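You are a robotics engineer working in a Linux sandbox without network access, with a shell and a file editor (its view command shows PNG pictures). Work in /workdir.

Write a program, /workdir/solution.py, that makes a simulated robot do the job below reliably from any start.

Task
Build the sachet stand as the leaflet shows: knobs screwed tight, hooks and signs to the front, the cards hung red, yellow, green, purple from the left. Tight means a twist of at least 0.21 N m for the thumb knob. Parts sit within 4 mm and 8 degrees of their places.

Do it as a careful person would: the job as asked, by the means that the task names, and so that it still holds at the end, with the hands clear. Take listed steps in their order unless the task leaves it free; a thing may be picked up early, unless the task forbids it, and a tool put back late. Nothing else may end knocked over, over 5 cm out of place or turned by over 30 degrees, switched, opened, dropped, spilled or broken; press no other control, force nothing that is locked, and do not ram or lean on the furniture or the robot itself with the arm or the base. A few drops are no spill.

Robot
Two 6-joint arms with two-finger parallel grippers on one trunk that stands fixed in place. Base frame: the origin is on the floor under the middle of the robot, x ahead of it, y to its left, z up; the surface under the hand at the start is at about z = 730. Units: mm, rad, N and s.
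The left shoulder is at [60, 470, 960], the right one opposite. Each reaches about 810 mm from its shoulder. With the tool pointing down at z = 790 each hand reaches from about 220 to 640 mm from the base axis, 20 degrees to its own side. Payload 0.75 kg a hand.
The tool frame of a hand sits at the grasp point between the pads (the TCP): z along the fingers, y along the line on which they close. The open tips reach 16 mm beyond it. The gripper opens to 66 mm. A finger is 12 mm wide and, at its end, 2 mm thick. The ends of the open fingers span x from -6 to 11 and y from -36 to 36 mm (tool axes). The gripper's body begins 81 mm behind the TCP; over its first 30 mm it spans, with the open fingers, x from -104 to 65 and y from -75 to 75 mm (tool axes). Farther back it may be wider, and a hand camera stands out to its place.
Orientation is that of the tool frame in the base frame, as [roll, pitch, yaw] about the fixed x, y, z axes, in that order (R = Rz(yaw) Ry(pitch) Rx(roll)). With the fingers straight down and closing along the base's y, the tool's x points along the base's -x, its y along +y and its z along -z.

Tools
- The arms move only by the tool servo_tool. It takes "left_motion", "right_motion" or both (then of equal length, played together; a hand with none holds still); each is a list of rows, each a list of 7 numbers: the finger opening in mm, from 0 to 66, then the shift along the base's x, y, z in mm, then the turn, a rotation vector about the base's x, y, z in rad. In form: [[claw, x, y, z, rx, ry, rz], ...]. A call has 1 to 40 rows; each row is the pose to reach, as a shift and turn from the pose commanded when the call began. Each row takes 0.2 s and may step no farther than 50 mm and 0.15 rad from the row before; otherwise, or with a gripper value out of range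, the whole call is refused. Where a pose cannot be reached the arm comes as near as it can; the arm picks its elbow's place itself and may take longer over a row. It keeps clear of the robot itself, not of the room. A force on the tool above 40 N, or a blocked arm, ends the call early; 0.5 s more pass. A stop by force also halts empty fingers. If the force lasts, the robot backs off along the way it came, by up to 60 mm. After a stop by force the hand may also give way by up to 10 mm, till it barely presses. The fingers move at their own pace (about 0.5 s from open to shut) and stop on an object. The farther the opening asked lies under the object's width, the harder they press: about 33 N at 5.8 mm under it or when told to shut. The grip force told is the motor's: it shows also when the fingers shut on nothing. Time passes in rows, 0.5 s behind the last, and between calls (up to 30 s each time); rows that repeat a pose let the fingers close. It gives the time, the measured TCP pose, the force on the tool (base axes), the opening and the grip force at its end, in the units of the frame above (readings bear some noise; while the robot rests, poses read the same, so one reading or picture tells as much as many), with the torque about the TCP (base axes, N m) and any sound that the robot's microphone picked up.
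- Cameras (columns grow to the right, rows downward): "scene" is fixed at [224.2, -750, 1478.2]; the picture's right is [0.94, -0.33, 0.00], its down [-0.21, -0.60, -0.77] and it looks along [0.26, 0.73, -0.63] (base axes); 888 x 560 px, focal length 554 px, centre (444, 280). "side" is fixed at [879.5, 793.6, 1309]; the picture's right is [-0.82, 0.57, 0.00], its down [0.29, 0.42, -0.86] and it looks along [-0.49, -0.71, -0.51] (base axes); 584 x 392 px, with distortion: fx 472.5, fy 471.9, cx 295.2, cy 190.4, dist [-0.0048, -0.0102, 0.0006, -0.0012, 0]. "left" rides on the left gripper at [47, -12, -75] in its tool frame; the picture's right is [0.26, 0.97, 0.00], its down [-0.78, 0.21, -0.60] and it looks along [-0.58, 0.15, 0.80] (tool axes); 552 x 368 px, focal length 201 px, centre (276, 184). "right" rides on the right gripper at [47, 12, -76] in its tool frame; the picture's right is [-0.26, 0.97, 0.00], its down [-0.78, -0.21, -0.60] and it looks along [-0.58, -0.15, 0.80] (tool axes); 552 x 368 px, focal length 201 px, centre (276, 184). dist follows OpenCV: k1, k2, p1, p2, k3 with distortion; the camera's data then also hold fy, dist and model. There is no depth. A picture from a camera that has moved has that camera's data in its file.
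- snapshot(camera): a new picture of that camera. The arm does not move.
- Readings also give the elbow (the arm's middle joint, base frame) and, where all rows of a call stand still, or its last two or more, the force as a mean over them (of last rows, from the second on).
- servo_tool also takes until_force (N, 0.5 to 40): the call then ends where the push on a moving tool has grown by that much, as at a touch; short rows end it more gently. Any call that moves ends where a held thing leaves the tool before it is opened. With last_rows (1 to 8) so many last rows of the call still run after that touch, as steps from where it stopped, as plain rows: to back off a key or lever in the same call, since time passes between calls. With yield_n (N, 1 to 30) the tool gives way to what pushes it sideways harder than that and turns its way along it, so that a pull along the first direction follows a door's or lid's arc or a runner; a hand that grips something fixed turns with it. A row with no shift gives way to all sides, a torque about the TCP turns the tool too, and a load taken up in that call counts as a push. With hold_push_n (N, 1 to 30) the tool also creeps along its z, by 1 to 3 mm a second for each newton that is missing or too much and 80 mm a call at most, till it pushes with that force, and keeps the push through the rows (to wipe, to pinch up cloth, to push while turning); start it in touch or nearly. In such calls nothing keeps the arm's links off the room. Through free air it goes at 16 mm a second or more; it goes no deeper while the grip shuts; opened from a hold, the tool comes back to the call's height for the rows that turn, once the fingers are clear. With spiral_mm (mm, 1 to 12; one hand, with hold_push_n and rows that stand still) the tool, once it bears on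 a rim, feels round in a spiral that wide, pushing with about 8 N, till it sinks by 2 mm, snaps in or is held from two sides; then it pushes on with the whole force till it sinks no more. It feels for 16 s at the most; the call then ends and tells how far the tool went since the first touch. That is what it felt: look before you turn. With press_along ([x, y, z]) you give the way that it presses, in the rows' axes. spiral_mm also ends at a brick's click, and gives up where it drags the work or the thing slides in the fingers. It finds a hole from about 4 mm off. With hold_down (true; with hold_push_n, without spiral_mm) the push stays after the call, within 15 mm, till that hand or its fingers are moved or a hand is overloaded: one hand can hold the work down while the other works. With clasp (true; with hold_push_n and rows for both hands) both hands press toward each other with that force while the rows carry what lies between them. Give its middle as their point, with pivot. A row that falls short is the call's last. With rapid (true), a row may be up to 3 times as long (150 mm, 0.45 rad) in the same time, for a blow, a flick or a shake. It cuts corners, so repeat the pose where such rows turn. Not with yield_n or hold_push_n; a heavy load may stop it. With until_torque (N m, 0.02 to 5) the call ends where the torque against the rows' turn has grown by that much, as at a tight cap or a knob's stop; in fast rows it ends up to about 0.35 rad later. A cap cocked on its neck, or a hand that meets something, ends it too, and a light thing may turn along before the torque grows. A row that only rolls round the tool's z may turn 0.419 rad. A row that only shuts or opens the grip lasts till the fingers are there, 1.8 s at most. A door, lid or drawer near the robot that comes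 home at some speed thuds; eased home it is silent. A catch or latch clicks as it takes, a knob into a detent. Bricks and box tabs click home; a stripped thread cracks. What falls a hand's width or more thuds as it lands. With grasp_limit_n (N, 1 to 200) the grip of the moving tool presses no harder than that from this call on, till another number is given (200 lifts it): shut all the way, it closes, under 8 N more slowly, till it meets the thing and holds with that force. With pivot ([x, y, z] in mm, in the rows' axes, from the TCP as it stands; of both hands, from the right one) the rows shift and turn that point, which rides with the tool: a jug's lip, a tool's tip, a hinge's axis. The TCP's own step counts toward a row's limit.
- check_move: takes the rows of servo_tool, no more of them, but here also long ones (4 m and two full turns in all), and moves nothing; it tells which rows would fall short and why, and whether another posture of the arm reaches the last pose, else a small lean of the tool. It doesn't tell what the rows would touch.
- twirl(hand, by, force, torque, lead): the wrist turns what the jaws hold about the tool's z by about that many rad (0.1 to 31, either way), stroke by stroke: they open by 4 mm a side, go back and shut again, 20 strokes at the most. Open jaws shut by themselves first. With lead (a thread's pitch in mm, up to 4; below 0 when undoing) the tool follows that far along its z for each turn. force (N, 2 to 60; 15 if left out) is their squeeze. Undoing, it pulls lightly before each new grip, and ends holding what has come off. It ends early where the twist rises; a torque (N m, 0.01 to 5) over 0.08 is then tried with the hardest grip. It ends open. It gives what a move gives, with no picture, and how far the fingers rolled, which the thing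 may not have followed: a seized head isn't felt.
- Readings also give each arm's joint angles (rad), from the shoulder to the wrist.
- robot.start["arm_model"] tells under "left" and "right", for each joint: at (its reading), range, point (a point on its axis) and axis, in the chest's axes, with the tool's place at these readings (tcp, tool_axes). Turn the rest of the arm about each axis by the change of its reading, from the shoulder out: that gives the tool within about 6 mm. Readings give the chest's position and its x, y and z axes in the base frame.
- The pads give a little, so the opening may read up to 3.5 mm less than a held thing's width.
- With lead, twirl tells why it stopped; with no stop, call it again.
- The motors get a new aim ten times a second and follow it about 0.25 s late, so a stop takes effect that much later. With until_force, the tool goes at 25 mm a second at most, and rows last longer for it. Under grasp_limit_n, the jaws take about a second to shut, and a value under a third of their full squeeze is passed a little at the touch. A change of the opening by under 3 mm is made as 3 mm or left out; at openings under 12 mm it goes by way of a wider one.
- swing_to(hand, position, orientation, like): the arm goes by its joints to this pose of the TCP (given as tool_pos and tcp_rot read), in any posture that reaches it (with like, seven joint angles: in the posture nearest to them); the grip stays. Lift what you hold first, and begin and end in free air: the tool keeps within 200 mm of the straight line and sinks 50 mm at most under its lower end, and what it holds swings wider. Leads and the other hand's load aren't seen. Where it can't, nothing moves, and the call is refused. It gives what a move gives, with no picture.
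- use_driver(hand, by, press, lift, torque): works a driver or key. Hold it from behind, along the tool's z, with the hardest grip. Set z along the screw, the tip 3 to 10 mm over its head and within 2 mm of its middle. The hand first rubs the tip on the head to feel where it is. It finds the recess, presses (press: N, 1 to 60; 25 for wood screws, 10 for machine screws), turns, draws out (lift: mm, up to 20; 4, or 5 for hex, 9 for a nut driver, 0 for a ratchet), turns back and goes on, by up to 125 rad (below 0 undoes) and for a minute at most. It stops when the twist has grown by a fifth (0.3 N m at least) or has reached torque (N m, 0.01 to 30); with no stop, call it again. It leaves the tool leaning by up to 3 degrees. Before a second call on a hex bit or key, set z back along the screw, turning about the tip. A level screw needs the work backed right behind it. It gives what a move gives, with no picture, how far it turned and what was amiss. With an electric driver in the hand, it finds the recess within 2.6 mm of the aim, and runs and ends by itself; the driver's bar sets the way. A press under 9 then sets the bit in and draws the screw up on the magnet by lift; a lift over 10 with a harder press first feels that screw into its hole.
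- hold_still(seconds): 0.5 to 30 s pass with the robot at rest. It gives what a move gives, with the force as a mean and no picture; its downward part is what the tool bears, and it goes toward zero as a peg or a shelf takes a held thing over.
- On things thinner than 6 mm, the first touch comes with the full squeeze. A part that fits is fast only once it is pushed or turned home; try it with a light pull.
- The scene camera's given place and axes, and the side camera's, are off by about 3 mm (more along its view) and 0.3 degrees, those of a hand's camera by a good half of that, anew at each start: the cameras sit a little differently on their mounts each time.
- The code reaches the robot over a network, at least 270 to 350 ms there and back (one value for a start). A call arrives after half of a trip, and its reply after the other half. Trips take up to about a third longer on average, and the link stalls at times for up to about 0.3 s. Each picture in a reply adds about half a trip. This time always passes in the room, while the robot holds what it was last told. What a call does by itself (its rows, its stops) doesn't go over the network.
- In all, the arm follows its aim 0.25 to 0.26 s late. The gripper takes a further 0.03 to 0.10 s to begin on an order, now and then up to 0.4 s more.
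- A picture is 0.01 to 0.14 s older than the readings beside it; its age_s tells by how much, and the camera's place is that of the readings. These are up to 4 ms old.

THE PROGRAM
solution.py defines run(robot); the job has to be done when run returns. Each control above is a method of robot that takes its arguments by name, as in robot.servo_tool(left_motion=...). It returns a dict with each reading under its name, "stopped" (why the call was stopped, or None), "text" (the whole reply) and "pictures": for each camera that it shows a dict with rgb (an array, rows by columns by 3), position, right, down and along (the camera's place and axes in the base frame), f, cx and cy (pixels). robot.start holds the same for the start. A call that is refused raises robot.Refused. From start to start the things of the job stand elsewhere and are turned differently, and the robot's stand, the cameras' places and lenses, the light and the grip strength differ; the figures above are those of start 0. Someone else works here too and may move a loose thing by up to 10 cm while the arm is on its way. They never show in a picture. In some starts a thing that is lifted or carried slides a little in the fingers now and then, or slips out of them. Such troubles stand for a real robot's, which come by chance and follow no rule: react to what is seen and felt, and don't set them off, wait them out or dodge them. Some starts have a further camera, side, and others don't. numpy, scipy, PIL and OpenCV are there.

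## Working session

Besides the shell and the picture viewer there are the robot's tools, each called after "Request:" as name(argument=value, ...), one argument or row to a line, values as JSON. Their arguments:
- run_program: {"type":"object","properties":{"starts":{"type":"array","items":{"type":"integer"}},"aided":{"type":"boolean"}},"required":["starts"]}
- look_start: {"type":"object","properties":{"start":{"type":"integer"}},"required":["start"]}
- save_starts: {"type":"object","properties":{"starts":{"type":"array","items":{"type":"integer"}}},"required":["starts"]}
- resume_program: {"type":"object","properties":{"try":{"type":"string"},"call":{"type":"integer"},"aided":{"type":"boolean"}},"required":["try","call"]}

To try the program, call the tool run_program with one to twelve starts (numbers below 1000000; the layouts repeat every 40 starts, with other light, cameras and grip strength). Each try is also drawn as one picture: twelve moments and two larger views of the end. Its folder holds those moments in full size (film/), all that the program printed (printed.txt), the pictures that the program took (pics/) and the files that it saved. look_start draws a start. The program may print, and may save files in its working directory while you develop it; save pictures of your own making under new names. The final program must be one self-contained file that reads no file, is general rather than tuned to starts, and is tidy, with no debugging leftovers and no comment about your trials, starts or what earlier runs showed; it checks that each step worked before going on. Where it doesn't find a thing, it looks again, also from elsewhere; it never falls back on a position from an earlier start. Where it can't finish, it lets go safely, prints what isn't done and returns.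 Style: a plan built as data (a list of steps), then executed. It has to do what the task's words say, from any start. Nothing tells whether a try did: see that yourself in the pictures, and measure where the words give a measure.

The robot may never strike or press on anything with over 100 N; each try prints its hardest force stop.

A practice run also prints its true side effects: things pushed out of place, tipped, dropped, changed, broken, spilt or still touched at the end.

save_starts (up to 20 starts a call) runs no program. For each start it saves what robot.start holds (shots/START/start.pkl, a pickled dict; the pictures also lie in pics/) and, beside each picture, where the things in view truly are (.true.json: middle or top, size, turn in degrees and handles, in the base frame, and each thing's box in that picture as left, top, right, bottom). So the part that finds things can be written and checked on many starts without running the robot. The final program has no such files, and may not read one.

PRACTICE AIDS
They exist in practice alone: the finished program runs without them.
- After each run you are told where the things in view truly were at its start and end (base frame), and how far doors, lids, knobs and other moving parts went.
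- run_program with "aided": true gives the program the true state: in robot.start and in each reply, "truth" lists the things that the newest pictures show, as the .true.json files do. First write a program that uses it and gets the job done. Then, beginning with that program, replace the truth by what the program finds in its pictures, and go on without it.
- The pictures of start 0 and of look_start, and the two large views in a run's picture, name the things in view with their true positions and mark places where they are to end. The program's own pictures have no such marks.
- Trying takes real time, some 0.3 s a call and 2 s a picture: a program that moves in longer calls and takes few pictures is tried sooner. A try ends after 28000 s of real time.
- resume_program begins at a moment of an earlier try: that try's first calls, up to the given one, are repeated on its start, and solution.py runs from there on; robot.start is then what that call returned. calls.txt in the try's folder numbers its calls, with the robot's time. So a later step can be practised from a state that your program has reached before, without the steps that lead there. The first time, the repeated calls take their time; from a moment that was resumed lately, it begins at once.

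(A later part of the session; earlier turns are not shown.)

```bash
cd /workdir; cat src/g_arm.py src/h_cell.py
```

```text
# ---------------------------------------------------------------- one arm: its errors and its friction

OFFSET_DOUBT = rad([1.3, 1.3, 1.6, 3, 3, 3])
FLEX_DOUBT = rad([0, 1.0, 1.0, 0.8, 0.8, 0])
WANDER = rad([0.22, 0.22, 0.28, 0.5, 0.5, 0.5])
USUAL_FRICTION = rad([[0, 0, 0.15, 0], [0, 0, 0.3, 0.8], [0, 0, 0.2, 0.2], [0, 0, 0.15, 0], [0, 0, 0.17, 0], [0, 0, 0.1, 0]])
FRICTION_DOUBT = rad([[.04, 0, .07, 0], [.15, .8, .15, .5], [.12, .5, .1, .15], [.06, .25, .07, 0], [.08, .25, .07, 0], [.05, 0, .05, 0]])
SLIP = rad(0.17)
STIFFNESS = 1000.0 * np.array([150, 140, 150, 55, 60, 14])


def read_pose(reading, hand):
    return pose(reading[hand + "_tool_pos"], Rotation.from_euler("xyz", reading[hand + "_tcp_rot"]).as_matrix())


def camera_pose(data):
    return pose(data["position"], Rotation.from_matrix(np.c_[data["right"], data["down"], data["along"]]).as_matrix())


class Arm:
    """The readings q are off from the true joint angles by errors that the pictures bring to light.

    A moving joint comes to rest short of its command by its sag, plus or minus its play. Both have a fixed part and
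    one that grows with the load, and all four are learnt.
    """

    def __init__(self, hand, estimate, start):
        self.hand, self.tool, self.estimate = hand, hand + " tool", estimate
        self.columns = estimate.grow(np.r_[OFFSET_DOUBT, FLEX_DOUBT, WANDER, 1.5, 1.5, 1.5])
        self.errors = np.zeros(21)
        estimate.arms[self.tool] = self
        self.q, self.load = None, None
        self.read(start)
        self.command, self.in_step = read_pose(start, hand), False
        self.opening, self.held, self.grasp = min(self.gap, 66.0), None, 0.0
        self.friction, self.friction_doubt = USUAL_FRICTION.copy(), np.array([np.diag(d ** 2) for d in FRICTION_DOUBT])
        self.doubt_sag(0.6)

    def read(self, reading):
        angles = np.array(reading[self.hand + "_joint angles"])[[0, 1, 3, 4, 5, 6]]
        other = inverse(self.hand, read_pose(reading, self.hand))
        self.note(angles + (other - angles) / 2 * (np.abs(other - angles).max() < 0.01))
        self.gap, self.squeeze = reading[self.hand + "_finger_gap"], reading[self.hand + "_grasp_force"]
        self.force = np.array(reading[self.hand + "_wrist_force"])
        self.twist = -read_pose(reading, self.hand)[:3, 2] @ reading[self.hand + "_torque"]

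    def note(self, q):
        """Takes a new reading; the farther the joints went, the less is known of their passing errors."""
        if self.q is not None:
            way = np.abs(q - self.q)
            keep = np.exp(-(way.sum() / 6 + way) / 1.2 - 0.04 * np.minimum(way / rad(0.5), 1) - 0.002)
            rows, P = slice(self.columns.start + 12, self.columns.start + 18), self.estimate.P
            P[rows] *= keep[:, None]
            P[:, rows] *= keep
            P[rows, rows] += np.diag(WANDER ** 2 * (1 - keep ** 2))
            self.errors[12:18] *= keep
        self.q, self.load = q, gravity_load(self.hand, q)

    def deviation(self, load, errors):
        return errors[:6] + errors[6:12] * load + errors[12:18]

    def true_pose(self, step=None):
        errors = self.errors if step is None else self.errors + step[self.columns]
        return shifted(forward(self.hand, self.q + self.deviation(self.load, errors)), errors[18:])

    def twists(self):
        J = jacobian(self.hand, self.q + self.deviation(self.load, self.errors), -self.errors[18:])
        return np.hstack([J, J * self.load, J, np.eye(6)[:, :3]])

    def solve(self, T):
        """The readings at which the tool truly has this pose."""
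        q = inverse(self.hand, shifted(T, -self.errors[18:]))
        return q - self.deviation(gravity_load(self.hand, q), self.errors)

    def pose_at(self, q):
        return shifted(forward(self.hand, q + self.deviation(gravity_load(self.hand, q), self.errors)), self.errors[18:])

    def boxes(self, q, gap):
        """The room that the arm truly takes at these readings; the gripper's boxes come first."""
        upper, fore, tool = links(self.hand, q + self.deviation(self.load, self.errors))[:3]
        parts = [placed(tool, gripper_boxes(gap)), placed(fore, FOREARM_BOXES), placed(upper, UPPER_ARM_BOXES)]
        if self.held:
            parts.append(placed(tool @ self.estimate.relative(self.held, self.tool), SHAPES[self.held].boxes))
        return placed(pose(self.errors[18:]), np.concatenate(parts))

    def lead(self, q, way=0.0):
        """How far beyond these readings the command must lie for joints that go this way; for no way, to hold still."""
        load = gravity_load(self.hand, q)
        sag, loaded_sag, play, loaded_play = self.friction.T
        return sag + loaded_sag * load + way * np.maximum(play + loaded_play * np.abs(load), rad(0.04))

    def pressing(self, point, force):
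        """What to add to the joint commands for a point of the tool to press with this force."""
        return jacobian(self.hand, self.q, apply(forward(self.hand, self.q), point))[:3].T @ force / STIFFNESS

    def doubt_sag(self, degrees):
        """Forgets the fixed part of the sag, which also stands for any error in the command that is on record."""
        self.friction[:, 0], self.friction_doubt[:, 0], self.friction_doubt[:, :, 0] = 0, 0, 0
        self.friction_doubt[:, 0, 0] = FRICTION_DOUBT[:, 0] ** 2 + rad(degrees) ** 2

    def commands(self, path):
        """Joint commands under which the readings follow a path, and the way each joint was going at its end."""
        commands, way = [], np.zeros(6)
        steps = np.diff(path, axis=0, prepend=[self.q])
        moving = np.abs(steps).sum(0) > 0.6 * SLIP
        for q, step in zip(path, steps):
            way = np.where(moving & (np.abs(step) > 1e-5), np.sign(step), way)
            commands.append(q + self.lead(q, way))
        return commands, way

    def learn(self, before, command, way):
        """Corrects the friction figures by where a free move came to rest."""
        travel = self.q - before
        way = np.where((way == 0) & (np.abs(travel) > 0.4 * SLIP), np.sign(travel), way)
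        drift = min(np.abs(travel).sum(), 1) * (1 if self.in_step else 5) + 0.15
        for j in range(6):
            C = self.friction_doubt[j] + np.diag([drift * FRICTION_DOUBT[j, 0], 0, 0.2 * FRICTION_DOUBT[j, 2], 0]) ** 2
            a = np.array([1, self.load[j], way[j], way[j] * abs(self.load[j])])
            misfit = command[j] - self.q[j] - a @ self.friction[j]
            if way[j] and (abs(travel[j]) > 0.4 * SLIP or misfit * way[j] > 0):
                gain = C @ a / (a @ C @ a + SLIP ** 2)
                self.friction[j] += gain * np.clip(misfit, -rad(2), rad(2))
                C = C - np.outer(gain, a @ C)
            self.friction_doubt[j] = C
        if self.in_step:
            self.friction[:, 0] = np.clip(self.friction[:, 0], -2 * FRICTION_DOUBT[:, 0], 2 * FRICTION_DOUBT[:, 0])

    def fewest_joints(self, T, point, tolerance):
        """Readings that bring the tool near a close pose. Each joint that moves slips a little, so few are moved.

        The tolerance is a matrix that scales the misfit of the point and of the turn to one.
        """
        now = self.true_pose()
        wanted = tolerance @ np.r_[apply(T, point) - apply(now, point), difference(now, T)[1]]
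        J = tolerance @ jacobian(self.hand, self.q, apply(forward(self.hand, self.q), point))
        best, least = np.zeros(6), wanted @ wanted
        for code in range(1, 64):
            chosen = np.array([code >> j & 1 for j in range(6)], bool)
            step = np.zeros(6)
            step[chosen] = np.linalg.solve(J[:, chosen].T @ J[:, chosen] + 1e-3 * np.eye(chosen.sum()), J[:, chosen].T @ wanted)
            cost = np.sum((wanted - J @ step) ** 2) + SLIP ** 2 * np.sum(J[:, chosen] ** 2)
            if cost < least and np.abs(step[chosen]).min() > 0.8 * SLIP:
                best, least = step, cost
        return self.q + best, float(np.sqrt(wanted @ wanted))


# ---------------------------------------------------------------- moving and looking

class Trouble(Exception):
    """A step did not go as it should."""


class NoWay(Trouble):
    """An arm cannot get somewhere."""


class Lost(Trouble):
    """A thing is not where it was taken to be."""

    def __init__(self, name, how="is not where it was"):
        super().__init__(f"the {name} {how}")
        self.name = name


def tolerance(across, along, tilt, spin=None, axis=Z):
    """A matrix that scales a misfit to one: mm across and along an axis, degrees away from it and about it."""
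    lengthwise = np.outer(unit(axis), unit(axis))
    crosswise, out = np.eye(3) - lengthwise, np.zeros((6, 6))
    out[:3, :3] = crosswise / across + lengthwise / along
    out[3:, 3:] = crosswise / rad(tilt) + lengthwise / rad(tilt if spin is None else spin)
    return out


def between(A, B, share, point=(0, 0, 0)):
    """A pose on the way from A to B, along which a point that rides with them goes straight."""
    R = turn(share * difference(A, B)[1]) @ A[:3, :3]
    return pose((1 - share) * apply(A, point) + share * apply(B, point) - R @ np.asarray(point, float), R)


class Cell:
    """The robot, and the estimate of it and of the things around it."""

    def __init__(self, robot):
        self.robot, self.estimate = robot, Estimate()
        self.arms = {hand: Arm(hand, self.estimate, robot.start) for hand in HANDS}
        self.grey, self.fixed, self.views = {}, np.zeros((0, 5, 3)), []
        self.random = np.random.default_rng(1)
        for camera, data in robot.start["pictures"].items():
            self.grey[camera] = grey_level(data["rgb"])
            if camera in HANDS:
                self.calibrate(self.arms[camera], data)
            else:
                self.estimate.put(camera, None, camera_pose(data), spread(2.5, 0.25, 4.5))

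    def calibrate(self, arm, data):
        """Finds where a hand's camera sits from the outline of that hand's fingers."""
        self.estimate.put(arm.hand, arm.tool, inv(arm.command) @ camera_pose(data), spread(1.6, 0.2, 2.3))
        self.estimate.put("fingers", arm.tool, np.eye(4), spread(0.15, 0.05), fingers_shape(arm.gap))
        fit = self.estimate.fit(Picture(arm.hand, data, self.grey[arm.hand]), ["fingers"])
        if fit.share > 0.6:
            self.estimate.accept(fit)
        self.estimate.frames["fingers"].shape = None

    def pose(self, name):
        return self.estimate.pose(name)

    def things(self):
        return [name for name, frame in self.estimate.frames.items() if frame.shape and frame.shown]

    # ------------------------------------------------------------ commands

    def call(self, control, **arguments):
        reply = getattr(self.robot, control)(**arguments)
        for arm in self.arms.values():
            arm.read(reply)
        for hand, arm in self.arms.items():
            if arm.held and arm.opening == 0 and arm.gap < 0.4 * arm.grasp:
                self.lose_step(hand)
                raise Lost(self.release(hand, None), "slipped out of the fingers")
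        return reply

    def release(self, hand, parent):
        arm = self.arms[hand]
        name, arm.held = arm.held, None
        self.estimate.attach(name, parent)
        return name

    def send(self, hand, commands, **options):
        """Plays joint commands, one a row; steps that are too long for a row are divided. Tells why it stopped early."""
        arm, poses = self.arms[hand], []
        for q in commands:
            last, T = poses[-1] if poses else arm.command, forward(hand, q)
            shift, swing = difference(last, T)
            count = int(max(norm(shift) / 48, norm(swing) / 0.145)) + 1
            poses += [between(last, T, (i + 1) / count) for i in range(count)]
        for first in range(0, len(poses), 40):
            part = poses[first:first + 40]
            rows = [[float(v) for v in np.r_[(arm.opening, *difference(arm.command, T))]] for T in part]
            reply = self.call("servo_tool", **{hand + "_motion": rows}, **options)
            arm.command = part[-1]
            if reply["stopped"]:
                self.lose_step(hand)
                return reply["stopped"]
        return None

    def lose_step(self, hand):
        """After a call that moved the command by itself, takes it to lie where the arm rests."""
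        arm = self.arms[hand]
        arm.doubt_sag(1.0)
        arm.command, arm.in_step = forward(hand, arm.q), False

    def regain_step(self, hand):
        """Sets the command anew as a whole pose, the one that holds the arm where it is."""
        arm = self.arms[hand]
        sag = arm.lead(arm.q) - arm.friction[:, 0]
        T = forward(hand, arm.q + sag)
        try:
            self.call("swing_to", hand=hand, position=T[:3, 3].tolist(), like=np.insert(arm.q, 2, 0).tolist(),
                      orientation=Rotation.from_matrix(T[:3, :3]).as_euler("xyz").tolist())
        except self.robot.Refused:
            return
        arm.command, arm.in_step = T, True
        arm.doubt_sag(0)

    def follow(self, hand, path):
        """Moves the readings along a path through free air, then eases the command so that the joints do not creep."""
        arm = self.arms[hand]
        before, (commands, way) = arm.q, arm.commands(path)
        stopped = self.send(hand, [*commands, commands[-1], commands[-1], path[-1] + arm.lead(path[-1])])
        if stopped:
            raise Trouble(f"the {hand} arm was stopped: {stopped}")
        arm.learn(before, commands[-1], way)

    def urge(self, hand, path, extra=0.0):
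        """Follows a path as far as what the tool touches allows; the extra is added to the commands and stays."""
        commands = list(np.array(self.arms[hand].commands(path)[0]) + extra)
        return self.send(hand, commands + commands[-1:])

    def rest(self, hand, rows=1, **options):
        """Commands the arm to where it is, so that it presses on nothing; the fingers go to their opening."""
        arm = self.arms[hand]
        return self.send(hand, [arm.q + arm.lead(arm.q)] * rows, **options)

    def fingers(self, hand, opening, **options):
        arm = self.arms[hand]
        arm.opening = opening
        self.call("servo_tool", **{hand + "_motion": [[float(opening), 0, 0, 0, 0, 0, 0]] * 2}, **options)
        return arm.gap

    def roll(self, hand, angle, **options):
        """Turns the tool about its own axis by the wrist's last joint alone."""
        arm = self.arms[hand]
        count = int(abs(angle) / (0.4 if arm.in_step else 0.14)) + 1
        rows = [[float(v) for v in np.r_[arm.opening, 0, 0, 0, angle * (i + 1) / count * arm.command[:3, 2]]] for i in range(count)]
        reply = self.call("servo_tool", **{hand + "_motion": (rows + rows[-1:])[:40]}, **options)
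        arm.command = arm.command @ pose(R=Rz(angle * min(40 / count, 1)))
        if reply["stopped"]:
            self.lose_step(hand)

    def line(self, hand, T, pace=12.0, point=(0, 0, 0)):
        """Readings along the straight way to a true pose, pace mm apart."""
        arm = self.arms[hand]
        now = arm.true_pose()
        count = int(max(norm(apply(T, point) - apply(now, point)) / pace, norm(difference(now, T)[1]) / (0.006 * pace))) + 1
        path = [arm.solve(between(now, T, (i + 1) / count, point)) for i in range(count)]
        if min(map(joint_room, path)) < -0.02 or np.abs(np.diff([arm.q, *path], axis=0)).max() > 0.6:
            raise NoWay(f"the {hand} arm cannot go straight there")
        return path

    def slide(self, hand, T, pace=12.0, point=(0, 0, 0)):
        self.follow(hand, self.line(hand, T, pace, point))

    def settle(self, hand, T, within, point=(0, 0, 0), tries=5):
        """Nudges the tool toward a close pose until its misfit is within the tolerance; gives the misfit that is left."""
        arm = self.arms[hand]
        for attempt in range(tries + 1):
            q, misfit = arm.fewest_joints(T, point, within)
            if misfit < 1 or attempt == tries or np.array_equal(q, arm.q):
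                return misfit
            count = int(np.abs(q - arm.q).max() / rad(2.5)) + 1
            self.follow(hand, np.linspace(arm.q, q, count + 1)[1:])

    # ------------------------------------------------------------ keeping clear

    def obstacles(self, hand, ignore=()):
        other = self.arms[OTHER[hand]]
        skip = {*ignore, self.arms[hand].held, other.held}
        parts = [placed(self.pose(n), SHAPES[n].boxes) for n in self.things() if n not in skip]
        return np.concatenate([TRUNK, self.fixed, *parts, *([] if other.hand in skip else [other.boxes(other.q, other.gap)])])

    def clearance(self, hand, path, obstacles, gap=None):
        """The least distance from the obstacles at each point of a path."""
        arm = self.arms[hand]
        boxes = np.concatenate([arm.boxes(q, arm.gap if gap is None else gap) for q in path])
        return separation(boxes, obstacles).reshape(len(path), -1).min(1)

    def route(self, hand, goal):
        """Corners of a short way in joint space that keeps its distance, less so near ends that lie closer than that."""
        arm, obstacles, nodes, verdicts = self.arms[hand], self.obstacles(hand), [self.arms[hand].q, goal], {}
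        tips, room = np.array([forward(hand, q)[:3, 3] for q in nodes]), self.clearance(hand, nodes, obstacles)

        def clear(path):
            away = norm(np.array([forward(hand, q)[:3, 3] for q in path])[:, None] - tips, axis=2)
            needed = np.minimum((np.minimum(room - 2, 15) + 0.12 * np.maximum(away - 15, 0)).min(1), margin)
            return bool(np.all(self.clearance(hand, path, obstacles) >= needed))

        def passable(i, j):
            if (i, j) not in verdicts:
                path = np.linspace(nodes[i], nodes[j], int(lengths[i, j] / 25) + 2)
                verdicts[i, j] = verdicts[j, i] = all(clear(path[k::4]) for k in (2, 0, 1, 3))
                lengths[i, j] = lengths[j, i] = lengths[i, j] * verdicts[i, j]
            return verdicts[i, j]

        def detour():
            q = nodes[0] + np.clip(self.random.uniform(-1, 2), 0, 1) * (goal - nodes[0])
            T = arm.pose_at(self.random.choice(nodes) if self.random.random() < 0.3 else q)
            ways = [Z, -T[:3, 2], *(self.random.normal(size=(2, 3)) * 0.7 + Z + unit((shoulder(hand) - T[:3, 3]) * [1, 1, 0]) / 2)]
            return arm.solve(shifted(T, 320 / 12 ** self.random.random() * unit(self.random.choice(ways))))

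        for margin in (22, 22, 22, 16, 12):
            verdicts = {leg: verdict for leg, verdict in verdicts.items() if verdict or margin == 22}
            lengths = np.abs(np.array(nodes)[:, None] - nodes) @ [600, 600, 450, 200, 200, 120] + 80
            for leg in verdicts:
                lengths[leg] *= verdicts[leg]
            while (toward := dijkstra(lengths, indices=1, return_predecessors=True)[1])[0] >= 0:
                way = [0]
                while way[-1] != 1:
                    way.append(toward[way[-1]])
                if all(passable(*leg) for leg in sorted(zip(way, way[1:]), key=min)):
                    return [nodes[i] for i in way[1:]]
            nodes += [q for q in (detour() for _ in range(70)) if joint_room(q) > 0.02 and clear([q])]
        raise NoWay(f"no clear way for the {hand} arm")

    def travel(self, hand, T, pace=40.0):
        """Takes the tool to a true pose by a clear way."""
        arm = self.arms[hand]
        goal = arm.solve(T)
        if joint_room(goal) < 0:
            raise NoWay(f"the {hand} arm does not reach there")
        if not arm.in_step and self.clearance(hand, [arm.q], self.obstacles(hand))[0] > 20:
            self.regain_step(hand)
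        path = [arm.q]
        for corner in self.route(hand, goal):
            a, b = path[-1], corner
            if np.abs(b - a).max() > 1e-6:
                dense = np.array([forward(hand, q) for q in np.linspace(a, b, 9)])
                steps = np.array([list(map(norm, difference(A, B))) for A, B in zip(dense, dense[1:])]).sum(0)
                count = int(1.25 * max(steps[0] / pace, steps[1] / (0.0033 * pace))) + 1
                share = np.linspace(0, 1, count + 1)[1:]
                path += list(a + np.outer(share - 0.12 * np.sin(2 * np.pi * share), b - a))
        self.follow(hand, path[1:] or [goal])

    # ------------------------------------------------------------ pictures

    def snap(self, camera):
        return self.picture(camera, self.robot.snapshot(camera=camera)["pictures"][camera])

    def picture(self, camera, data):
        return self.masked(Picture(camera, data, self.grey[camera]))

    def masked(self, picture):
        """The picture with the arms blocked out."""
        camera, eye, picture.blocked = picture.name, inv(self.pose(picture.name)), 0 * picture.blocked
        for hand, arm in self.arms.items():
            if hand == camera:
                hulls = [apply(arm.true_pose(), (np.array(h) + [0, arm.gap / 2, 0]) * [1, s, 1]) for h in FINGER_OUTLINES for s in (-1, 1)]
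            else:
                boxes = arm.boxes(arm.q, arm.gap)[:len(gripper_boxes(0)) + 3]
                boxes[:, 4] += 2
                hulls = corners(boxes)
            for hull in hulls:
                points = apply(eye, hull)
                if hand == camera or points[:, 2].min() > 10:
                    pixels = np.clip(picture.project(points), -9e3, 9e3).astype(np.int32)
                    cv2.fillConvexPoly(picture.blocked, cv2.convexHull(pixels), 1)
        picture.blocked = cv2.dilate(picture.blocked, np.ones((7, 7), np.uint8))
        return picture

    def look(self, camera, names, picture=None, least=0.45):
        """Fits the named things to a picture; those that it bears out correct the estimate. Gives the fit."""
        picture = picture or self.snap(camera)
        first = self.estimate.fit(picture, names)
        if first.merit < 0.6:
            first = max(first, self.estimate.fit(picture, names, 4), key=lambda fit: fit.merit)
        fit = first
        for _ in range(2):
            good = [n for n in fit.counts if fit.counts[n] >= 5 and fit.support[n] >= least]
            if len(good) == sum(count >= 5 for count in fit.counts.values()) or not good:
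                break
            fit = self.estimate.fit(picture, good)
        if good and fit.merit > 0.51:
            self.estimate.accept(fit)
        return Fit(fit.step, fit.shrink, fit.surprise, {**first.support, **fit.support}, {**first.counts, **fit.counts})
```

```bash
cd /workdir; cat src/i_find.py src/j_hands.py
```

```text
# ---------------------------------------------------------------- finding things

GAZE = unit([0, -0.33, 1])
VIEWS = [f"view {i}" for i in range(4)]


@dataclass
class Rest:
    """One way for a thing to lie: its turn, the height of its middle over the table, and the doubt about both."""
    attitude: np.ndarray
    height: float
    lift: float = 0.1
    tilts: tuple = (0.05, 0.05)
    yaws: tuple = (-180, 180)


LEVEL = np.eye(3)
RESTS = {
    "foot": [Rest(LEVEL, 25)],
    "left tray": [Rest(LEVEL, 21.5, yaws=(-125, -55))],
    "right tray": [Rest(LEVEL, 19, yaws=(-125, -55))],
    "bar": [Rest(LEVEL, 18, 5, (13, 2.5))],
    "knob": [Rest(LEVEL, 16, 0.3, (0.5, 0.5), (0, 45))],
    "post": [Rest(Rx(np.pi / 2), 14, 4, (2, 3))],
    "plate": [], "header": [], "card": [],
    "hook": [Rest(Rx(rad(12)), 17, 3, (6, 2)), Rest(Ry(rad(95)), 17, 5, (6, 8)), Rest(Ry(rad(-95)), 17, 5, (6, 8))]}


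@dataclass(eq=False)
class Guess:
    """A pose on a parent, and its doubt in the axes of another pose; the picture is the one that it was found in."""
    parent: str
    base: np.ndarray
    doubt: np.ndarray
    about: np.ndarray = field(default_factory=pose)
    picture: Picture = None


Outlook = namedtuple("Outlook", "cost hand pose way", defaults=(None, None, None))
cost_of = itemgetter(0)


def slants(tilts, apart):
    """Directions that lean from straight down by these degrees, all round."""
    return [Rz(rad(toward)) @ Ry(-rad(tilt)) @ -Z for tilt in tilts for toward in range(0, 360, apart)]


def kind_of(name):
    return next((word for word in name.split() if word in RESTS), name)


def middle_of(name):
    points = corners(SHAPES[name].boxes).reshape(-1, 3)
    return (points.min(0) + points.max(0)) / 2


def discrepancy(name, A, B):
    """How far apart two poses put a thing; a knob looks the same turned, and so does a post."""
    probes = corners(SHAPES[name].boxes[:1])[0] if kind_of(name) != "hook" else WIRE
    probes = probes * (Z if kind_of(name) in ("knob", "post") else 1)
    return norm(apply(A, probes) - apply(B, probes), axis=1).max()


def sweep(picture, eye, name, rest, centre, reach):
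    """Scores a thing's colours and edges against a picture at every place and yaw of a patch of table; gives the best."""
    shape, middle, back = SHAPES[name], middle_of(name), inv(eye)
    size = norm(corners(shape.boxes)[..., :2] - middle[:2], axis=2).max()
    step = float(np.clip(size / 25 + 1.2, 2.5, 9))
    grid = np.stack(np.meshgrid(*(np.arange(-r, r + 1, step) for r in np.broadcast_to(reach, 2)), [0]), -1).reshape(-1, 3)
    shifts, centre = (grid @ back[:3, :3].T).astype(np.float32), np.r_[centre[:2], TABLE + rest.height]
    scale = max(0.6 * step * picture.f / norm(centre - eye[:3, 3]), 1.3)
    kinds, paints = np.unique(shape.samples[:, 12].astype(int)), np.unique(shape.spots[:, 6].astype(int))
    nearness = np.exp(-0.5 * (np.arange(256) / 4 / scale) ** 2) - 0.35
    layers = [(100 * nearness).astype(np.int8)[picture.edge_distance(MATERIALS[m], b)] for m in kinds for b in range(DIRECTIONS)]
    layers += [(100 * cv2.dilate(picture.material(MATERIALS[m]), None) - 60).astype(np.int8) for m in paints]
    layers = np.pad(np.stack(layers) * (picture.blocked == 0), ((0, 0), (1, 1), (1, 1)))
    (width, height), random, found = picture.size + 2, np.random.default_rng(0), []

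    def read(points, alive, layer_at):
        points = points.astype(np.float32) + shifts[alive, None]
        u, v = (points[..., k] / np.maximum(points[..., 2], 10) for k in (0, 1))
        column = np.clip(u * picture.f + picture.centre[0] + 1.5, 0, width - 1).astype(np.int32)
        row = np.clip(v * picture.f + picture.centre[1] + 1.5, 0, height - 1).astype(np.int32)
        return layers.ravel()[(layer_at(u, v) * height + row) * width + column] / 100

    for yaw in np.arange(*rad(rest.yaws), 1.4 * step / size):
        R = Rz(yaw) @ rest.attitude
        T = pose(centre - R @ middle, R)
        C, alive, scores = back @ T, np.arange(len(grid)), np.zeros(len(grid))
        spots, s = shape.turned_to(inv(C)[:3, 3]), facing(picture, name, shape, C)
        if len(spots):
            scores += 0.6 * read(apply(C, spots[:, :3]), alive, lambda u, v: len(kinds) * DIRECTIONS + np.searchsorted(paints, spots[:, 6])).mean(1)
            alive = np.flatnonzero(scores > min(scores.max() - 0.2, np.percentile(scores, 97)))
        s = s.only(~hidden(inv(C)[:3, 3], s.points, shape.solids))
        s = s.only(random.permutation(len(s.points))[:130])
        weights = s.weights * np.where(s.outline, 1, 0.4)
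        for some in (slice(20), slice(20, None)):
            t = (s.tangents[some] @ C[:3, :3].T * s.sides[some, None]).astype(np.float32).T
            first = np.searchsorted(kinds, s.materials[some]) * DIRECTIONS
            bins = lambda u, v: (np.arctan2(u * t[2] - t[0], t[1] - v * t[2]) * DIRECTIONS / 2 / np.pi + DIRECTIONS + 0.5).astype(np.int32)
            scores[alive] += read(apply(C, s.points[some]), alive, lambda u, v: first + bins(u, v) % DIRECTIONS) @ weights[some] / weights.sum()
            alive = alive[np.argsort(-scores[alive])[:len(alive) // 6 + 60]]
        found += [(scores[i], shifted(T, grid[i])) for i in alive[:40]]
    return found, step, size


class Finding(Cell):
    refound, witness = None, ()

    def park(self, hand):
        """Takes a hand out of the other's way."""
        T = leaning((260, -400 * SIDE[hand], 1060))
        if norm(self.arms[hand].true_pose()[:3, 3] - T[:3, 3]) > 60:
            self.travel(hand, T)

    def strain(self, hand, T, gap, obstacles):
        """How ill a tool pose suits an arm; infinite where the arm cannot take it. The fingertips may come close."""
        arm = self.arms[hand]
        q = arm.solve(T)
        if joint_room(q) < 0.04 or q[2] < 0.42:
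            return np.inf
        room = separation(arm.boxes(q, gap), obstacles)
        room[:2 * len(FINGER)] += np.tile([4, 2, 0, 0, 0], 2)
        if room.min() < 3:
            return np.inf
        cramped = 40 * max(0.3 - joint_room(q), 0) + 25 * max(0.95 - q[2], 0) + 10 * max(0.45 - q[4], 0)
        return cramped + 0.6 * max(14 - room[len(FINGER) * 2:].min(), 0) + 0.4 * max(8 - room.min(), 0)

    def outlooks(self, hand, point, distance, way, cost):
        """The tool poses at which a hand's camera looks that way at a point, each with its cost."""
        arm, mount = self.arms[hand], self.estimate.frames[hand].base
        level = Rotation.align_vectors([way], [mount[:3, :3] @ GAZE])[0].as_matrix()
        for roll in rad(np.arange(0, 360, 30)):
            R = turn(roll * way) @ level
            T = pose(point - distance * way - R @ mount[:3, 3], R)
            q = arm.solve(T)
            if joint_room(q) > 0.1:
                yield Outlook(cost + 3 * np.abs(q - arm.q).max(), hand, T, way)

    def easiest(self, outlooks, obstacles):
        """The outlook that costs least with its strain, among those that keep well clear of each hand's obstacles."""
        best = Outlook(np.inf)
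        for cost, hand, T, way in sorted(outlooks, key=cost_of):
            arm = self.arms[hand]
            if cost < best.cost and self.clearance(hand, [arm.solve(T)], obstacles[hand])[0] > 35:
                best = min(best, Outlook(cost + self.strain(hand, T, arm.gap, obstacles[hand]), hand, T, way), key=cost_of)
        return best

    def vantage(self, point, distance, used, hands, wish):
        """Takes a hand's camera to where it sees a point from a direction not yet used."""
        outlooks = []
        for way in (-Z, *slants((18, 35, 50), 45)):
            cost = 0.3 * angle_between(way, wish) + sum(max(40 - angle_between(way, other), 0) for other in used)
            outlooks += [outlook for hand in hands for outlook in self.outlooks(hand, point, distance, way, cost)]
        best = self.easiest(outlooks, {hand: self.obstacles(hand, [OTHER[hand]]) for hand in hands})
        if not best.hand:
            raise Trouble("no camera gets a view there")
        self.park(OTHER[best.hand])
        self.travel(best.hand, best.pose)
        return best

    def keep(self, picture):
        """Holds on to a picture for later searches; a hand's picture gets a frame of its own, where its camera was."""
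        if picture.name in HANDS:
            names = [view.name for view in self.views if view.name not in self.grey]
            name = next((n for n in VIEWS if n not in names), None) or names[0]
            self.estimate.put(name, picture.name, np.eye(4), np.zeros(6))
            self.estimate.attach(name, None)
            picture.name = name
        self.views = [view for view in self.views if view.name != picture.name] + [picture]
        self.look(picture.name, self.things(), picture)

    def view(self, point, distance, used=(), hands=HANDS, wish=-Z):
        outlook = self.vantage(point, distance, used, hands, wish)
        self.keep(self.snap(outlook.hand))
        return outlook.way

    def look_afresh(self):
        self.views = []
        for camera in sorted(set(self.grey) - set(HANDS)):
            self.keep(self.snap(camera))

    def lineage(self, name):
        """A thing and what it rests on, from the table up."""
        parent = self.estimate.frames[name].parent
        return (self.lineage(parent) if parent in SHAPES else []) + [name]

    def surroundings(self, name):
        return np.concatenate([TRUNK, *(placed(self.pose(n), SHAPES[n].boxes) for n in self.things() if name not in self.lineage(n))])

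    def guesses(self, picture, name, centre, reach):
        """The likeliest few poses of a thing that differ from each other and leave room for the other things."""
        others, middle, found, out = self.surroundings(name), middle_of(name), [], []
        for rest in RESTS[kind_of(name)]:
            poses, step, size = sweep(picture, self.pose(picture.name), name, rest, centre, reach)
            doubt, about = np.r_[0.6 * step, 0.6 * step, rest.lift, rad(rest.tilts), step / size], pose(middle, rest.attitude.T)
            found += [(score, Guess(None, T, doubt, about, picture), 3 * step, step + rest.lift) for score, T in poses]
        for score, guess, apart, overlap in sorted(found, key=lambda f: -f[0])[:400]:
            if len(out) < 4 and score > 0.05 and all(discrepancy(name, guess.base, other.base) > apart for other in out):
                if separation(placed(guess.base, SHAPES[name].boxes), others).min() > -2 - overlap:
                    out.append(guess)
        return out

    def evidence(self, picture, name, fit):
        """How well a picture bears a thing out by its edges and colours: above zero for it, below against it."""
        colours = self.estimate.likeness(picture, name, fit.step)
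        weight = min(len(colours), 8)
        share = (12 * fit.support[name] + weight * colours.sum() / max(len(colours), 1)) / (12 + weight)
        return (share - 0.6) * np.sqrt(fit.counts[name])

    def judge(self, name, guess):
        """Takes a guess for true and fits it to the kept pictures; gives what each of them says to it."""
        estimate, verdicts = self.estimate, []
        estimate.put(name, guess.parent, guess.base, np.zeros(6), SHAPES[name])
        estimate.loosen(name, guess.doubt, guess.about)
        if guess.picture in self.views:
            estimate.ride(name, guess.picture.name)
        for picture in sorted(self.views[::-1], key=lambda view: view is not guess.picture):
            fit = estimate.fit(picture, [name])
            verdicts.append(self.evidence(picture, name, fit) * (0.6 if picture.name in self.grey else 1))
            if verdicts[-1] > 0:
                estimate.accept(fit)
            elif sum(verdicts) < -1:
                break
        return np.array(verdicts)

    def decide(self, name, guesses, enough):
        """Keeps the guess that two pictures bear out better than any rival. Gives the best guess's pose, and if it was kept."""
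        estimate, trials = self.estimate, []
        if name not in estimate.frames:
            estimate.put(name, None, np.eye(4), np.zeros(6), SHAPES[name])
            estimate.frames[name].shown = False
        before = estimate.save()
        for guess in list(guesses):
            verdicts = self.judge(name, guess)
            if not guess.parent and separation(placed(self.pose(name), SHAPES[name].boxes), self.surroundings(name)).min() < -6:
                verdicts = np.array([-2.0])
            trials.append((verdicts.sum() + 1.5 * bool(guess.parent), (verdicts > 0.3).sum(), self.pose(name), estimate.save()))
            estimate.restore(before)
            if verdicts.sum() < -1:
                guesses.remove(guess)
        merit, witnesses, T, after = max(trials, key=lambda trial: trial[0], default=(0, 0, None, None))
        rivals = [m for m, _, U, _ in trials if 9 < discrepancy(name, T, U)
                  and separation(placed(T, SHAPES[name].boxes), placed(U, SHAPES[name].boxes)).min() < 0]
        kept = merit > enough and witnesses > (enough > 2) and merit - max(rivals, default=0) > enough / 4
        if kept:
            estimate.restore(after)
        return (T if merit > 1 else None), kept

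    def locate(self, name, centre, reach, seats=()):
        """Finds a thing in one of some seats or anywhere in a patch of table, looking from elsewhere as long as in doubt."""
        guesses, searched, used = list(seats), [], []
        size = np.ptp(corners(SHAPES[name].boxes).reshape(-1, 3), axis=0).max()
        for attempt in range(6):
            best, kept = self.decide(name, guesses, 3.5) if attempt == 0 and seats else (None, False)
            if not kept:
                for view in self.views[::-1]:
                    if view not in searched and (size > 250 or view.name not in self.grey) and len(guesses) < 10:
                        guesses += self.guesses(view, name, centre, reach)
                        searched.append(view)
                best, kept = self.decide(name, guesses, 3.5 if attempt < 4 else 2)
            if kept:
                return
            aim = np.r_[centre[:2] + 0.5 * np.multiply(reach, ring(0, 0, attempt > 0, 3)[attempt % 3]), TABLE]
            aim = aim if best is None else apply(best, middle_of(name))
            used.append(self.view(aim, 240 + 0.5 * size if best is not None else 400, used, self.free_hands()))
        raise Trouble(f"the {name} is not to be seen")

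    def free_hands(self):
        return [hand for hand in HANDS if not self.arms[hand].held]

    def suspect(self, pictures, name, doubt, about):
        """Adds much doubt about a thing where it then fits the pictures clearly better, as it does when it has shifted."""
        estimate, before, merits = self.estimate, self.estimate.save(), []
        for share in (0, 1):
            estimate.loosen(name, share * np.array(doubt), about)
            fits = []
            for picture in pictures:
                fits.append(estimate.fit(picture, [name], 1 + share))
                if fits[-1].merit > 0.51:
                    estimate.accept(fits[-1])
            merits.append(np.average([fit.merit for fit in fits], weights=[np.sqrt(fit.counts[name] + 0.01) for fit in fits]))
            estimate.restore(before)
        if merits[1] > max(merits[0] + 0.11, 0.55):
            estimate.loosen(name, doubt, about)

    def roll_call(self, picture):
        """Makes sure that a picture does not show a tray or the foot to have been moved."""
        estimate = self.estimate
        for name in set(BASES) & set(self.things()):
            here, before = estimate.fit(picture, [name]), estimate.save()
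            if here.counts[name] < 30 or here.merit > 0.68:
                continue
            for guess in self.guesses(picture, name, apply(self.pose(name), middle_of(name)), 115):
                estimate.put(name, None, guess.base, np.zeros(6))
                estimate.loosen(name, guess.doubt, guess.about)
                there = estimate.fit(picture, [name])
                estimate.restore(before)
                if there.counts[name] >= 30 and there.merit > max(here.merit + 0.15, 0.68):
                    raise Lost(name, "has been moved")

    def verify(self, hand, name, marks, doubt):
        """Looks at a thing among its neighbours and makes sure that it is there."""
        pictures, T = [self.snap(camera) for camera in (hand, *self.witness)], self.pose(name)
        self.roll_call(pictures[0])
        self.suspect(pictures, name, doubt, pose(middle_of(name), T[:3, :3].T))
        for picture in pictures:
            self.look(picture.name, marks, picture)
        if sum(self.evidence(p, name, self.estimate.fit(p, [name])) for p in pictures) < -1.2 and name != self.refound:
            raise Lost(name)
        self.refound = None

    def settle_on_trays(self):
        """Loose parts that lie on a tray ride with it."""
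        for tray, name in product(("left tray", "right tray"), set(self.things()) - set(BASES)):
            point = apply(self.estimate.relative(name, tray), middle_of(name)) - SHAPES[tray].boxes[0, 0]
            if not self.estimate.frames[name].parent and np.all(np.abs(point[:2]) < SHAPES[tray].boxes[0, 4, :2]):
                self.estimate.attach(name, tray)

    def refind(self, name):
        """Looks afresh for a thing, and for what it lay on, around the place where it was last known."""
        self.view(apply(self.pose(name), middle_of(name)), 340, (), self.free_hands())
        for thing in self.lineage(name):
            frame = self.estimate.frames[thing]
            seat = Guess(frame.parent, frame.base, spread(2, 1, 1, 2))
            self.locate(thing, apply(self.pose(thing), middle_of(thing)), 130, [seat])
        self.settle_on_trays()
        self.refound = name


# ---------------------------------------------------------------- the first look round

POST_RACK = [Guess("left tray", pose((x, 0, 8)), spread(0.4, 0.5, 0.1, 1)) for x in (-35, 35)]
HOOK_RACK = [Guess("left tray", pose((-30 + 48 * i, -155, 22), Rx(rad(3))), spread(0.4, 1.5, 0.4, 2)) for i in range(4)]
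CARD_RACK = [Guess("right tray", pose((x, 125, 8)), spread(0.5, 1, 0.1, 1)) for x in (-96, -32, 32, 96)]
SIGN_RACKS = {name: [Guess("right tray", pose((0, y, 8)), spread(0.4, 1, 0.1, 0.4))] for name, y in (("plate", -90), ("header", 0))}
TABLE_TOP = boxes_from([((150, 1200), (-1500, 1500), (TABLE - 60, TABLE))])
UNSEEN = boxes_from([((230, 1200), (-1500, 1500), (TABLE, 965)), ((560, 1200), (-1500, 1500), (TABLE, 1040))])
BASES = {"right tray": ((450, -380), (170, 230)), "left tray": ((450, 280), (170, 230)), "foot": ((450, -50), (210, 260))}


class Survey(Finding):
    def spot_on(self, name, x, y):
        return apply(self.pose(name), (x, y, 8))

    def forget(self, names):
        for name in set(names) & set(self.things()):
            self.estimate.frames[name].shown = False

    def find_bases(self):
        """Finds the trays and the foot, then the table's edge."""
        for hand in HANDS if self.things() else ():
            self.park(hand)
        self.forget(BASES)
        self.fixed = np.concatenate([TABLE_TOP, UNSEEN])
        self.look_afresh()
        for name, (centre, reach) in BASES.items():
            self.decide(name, [g for view in self.views for g in self.guesses(view, name, np.array(centre), reach)], 1.5)
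        for hand, arm in self.arms.items():
            self.slide(hand, shifted(arm.true_pose(), (1065 - arm.true_pose()[2, 3]) * Z), 30)
        for (name, (centre, reach)), hands in zip(BASES.items(), (["right"], ["left"], HANDS)):
            known = name in self.things()
            self.view(apply(self.pose(name), middle_of(name)) if known else np.r_[centre, TABLE], 420, (), hands)
            self.locate(name, np.array(centre), reach, [Guess(None, self.pose(name), spread(12, 0.05, 0.1, 2))] if known else [])
        self.find_edge()

    def find_edge(self):
        """Finds where the table ends before the trays, and keeps the arms from the leaflet and the rest of the table."""
        trays = np.array([corners(placed(self.pose(n), SHAPES[n].boxes[:1]))[0] for n in ("left tray", "right tray")])
        front, back, middle = trays[..., 0].min(), trays[..., 0].max(), trays[..., 1].mean()
        guesses = [Guess(None, pose((front - d, middle, TABLE)), [9, 0, 0.3, 0, 0, 0.01]) for d in (20, 45, 70)]
        before, trials = self.estimate.save(), []
        for guess in guesses:
            trials.append((self.judge("edge", guess).sum(), self.pose("edge")[0, 3]))
            self.estimate.restore(before)
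        merit, edge = max(trials)
        self.edge = min(edge, front - 10) if merit > 2 else front - 15
        self.fixed = np.concatenate([TABLE_TOP, boxes_from([
            ((back + 40, 1200), (middle - 280, middle + 280), (TABLE, 1020)), ((back + 170, 1200), (-1500, 1500), (TABLE, 1500)),
            ((edge, 1200), (-1500, trays[..., 1].min() - 70), (TABLE, 930)), ((edge, 1200), (trays[..., 1].max() + 260, 1500), (TABLE, 1100))])])

    def survey_right_tray(self):
        centre = self.spot_on("right tray", 0, 20)
        self.view(self.spot_on("right tray", 0, 90) + 60 * Z, 300, (), ["right"], X - Z)
        self.roll_call(self.views[-1])
        self.forget([*SIGN_RACKS, *(colour + " card" for colour in COLOURS)])
        for name, seats in SIGN_RACKS.items():
            self.locate(name, centre, 200, seats)
        for colour in COLOURS:
            self.locate(colour + " card", centre, 200, CARD_RACK)
        self.settle_on_trays()

    def survey_left_tray(self):
        way = self.view(self.spot_on("left tray", 30, -130), 300, (), ["left"])
        self.view(self.spot_on("left tray", -30, -130), 320, [way], ["left"])
        self.roll_call(self.views[-1])
        self.forget(name for name in SHAPES if kind_of(name) in ("post", "hook", "knob", "bar"))
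        for i, seat in enumerate(POST_RACK, 1):
            self.locate(f"post {i}", self.spot_on("left tray", 0, -60), 200, [seat])
        loose = [i for i, seat in enumerate(HOOK_RACK, 1) if not self.decide(f"hook {i}", [seat], 3.5)[1]]
        for i in (1, 2):
            self.locate(f"knob {i}", self.spot_on("left tray", 90, -30), 120)
        self.locate("bar", self.spot_on("left tray", -70, -110), (190, 120))
        for i in loose:
            self.locate(f"hook {i}", apply(self.pose("left tray") @ HOOK_RACK[i - 1].base, middle_of("hook 1")), 120, [HOOK_RACK[i - 1]])
        self.settle_on_trays()


# ---------------------------------------------------------------- taking hold and letting go

PAD, STANDOFF = np.array([2.5, 0, 5.0]), 27.0


def grip_at(point, closing, approach):
    """The tool's pose in a thing's frame, with the middle of the pads at that point."""
    y, z = unit(closing), unit(approach)
    R = np.c_[np.cross(y, z), y, z]
    return pose(point - R @ PAD, R)


def backed(T, distance):
    return T @ pose((0, 0, -distance))


class Hands(Survey):
    def near(self, name, radius=260):
        """The things around one thing, itself first."""
        middle = self.pose(name)[:3, 3]
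        return [name] + [n for n in self.things() if n != name and norm(self.pose(n)[:2, 3] - middle[:2]) < radius]

    def reach_for(self, hand, name, grip, opening):
        """Brings the open fingers round a thing."""
        arm = self.arms[hand]
        arm.opening = opening
        self.travel(hand, within_reach(hand, backed(self.pose(name) @ grip, 2 * STANDOFF)))
        self.verify(hand, name, self.near(name), spread(10, 2, 1, 6))
        self.slide(hand, backed(self.pose(name) @ grip, STANDOFF))
        self.look(hand, self.near(name))
        self.settle(hand, backed(self.pose(name) @ grip, STANDOFF), tolerance(2, 5, 2, axis=arm.true_pose()[:3, 2]), PAD, 2)
        self.slide(hand, self.pose(name) @ grip, 8)
        self.settle(hand, self.pose(name) @ grip, tolerance(1.3, 1.5, 2, axis=arm.true_pose()[:3, 2]), PAD, 3)

    def back_off(self, hand):
        """Draws the open fingers straight back from a thing, and then a little farther."""
        start = self.arms[hand].true_pose()
        far = self.arms[hand].solve(within_reach(hand, backed(start, 1.8 * STANDOFF)))
        path = self.line(hand, backed(start, STANDOFF), 9)
        self.follow(hand, path + list(np.linspace(path[-1], far, 3)[1:]) * bool(joint_room(far) > 0))

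    def take(self, hand, name, grip, kind):
        """Closes the fingers on a thing; from then on it rides with the tool, flat between the pads."""
        arm, estimate = self.arms[hand], self.estimate
        self.reach_for(hand, name, grip.skew @ grip.pose, kind.opening + 2 * norm((grip.skew @ grip.pose - grip.pose)[:3, 3]))
        self.fingers(hand, 0)
        if not max(kind.width - 3.6, 0.4 * kind.width) < arm.gap < kind.width + 2.5:
            raise Lost(name, "is not between the fingers")
        estimate.frames[name].base = estimate.frames[name].base @ grip.skew
        estimate.attach(name, arm.tool)
        arm.held, arm.grasp = name, arm.gap
        self.align_with_pads(hand, grip.pose)

    def align_with_pads(self, hand, grip):
        arm, estimate = self.arms[hand], self.estimate
        name, pads = arm.held, pose(PAD)
        estimate.loosen(name, [0.5, 3, 0.5, rad(5), rad(1.2), rad(5)], grip @ pads)
        for _ in range(2):
            off = inv(pads) @ estimate.relative(name, arm.tool) @ grip @ pads
            A = np.zeros((6, len(estimate.P)))
            A[:, estimate.frames[name].columns] = adjoint(inv(grip @ pads))
            estimate.observe(A[1::2], -np.r_[off[:3, 3], rotvec(off[:3, :3])][1::2], [0.25, rad(0.7), rad(0.7)])

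    def tool_for(self, hand, T):
        """The tool's pose at which the held thing has this pose."""
        arm = self.arms[hand]
        return T @ inv(self.estimate.relative(arm.held, arm.tool))
```

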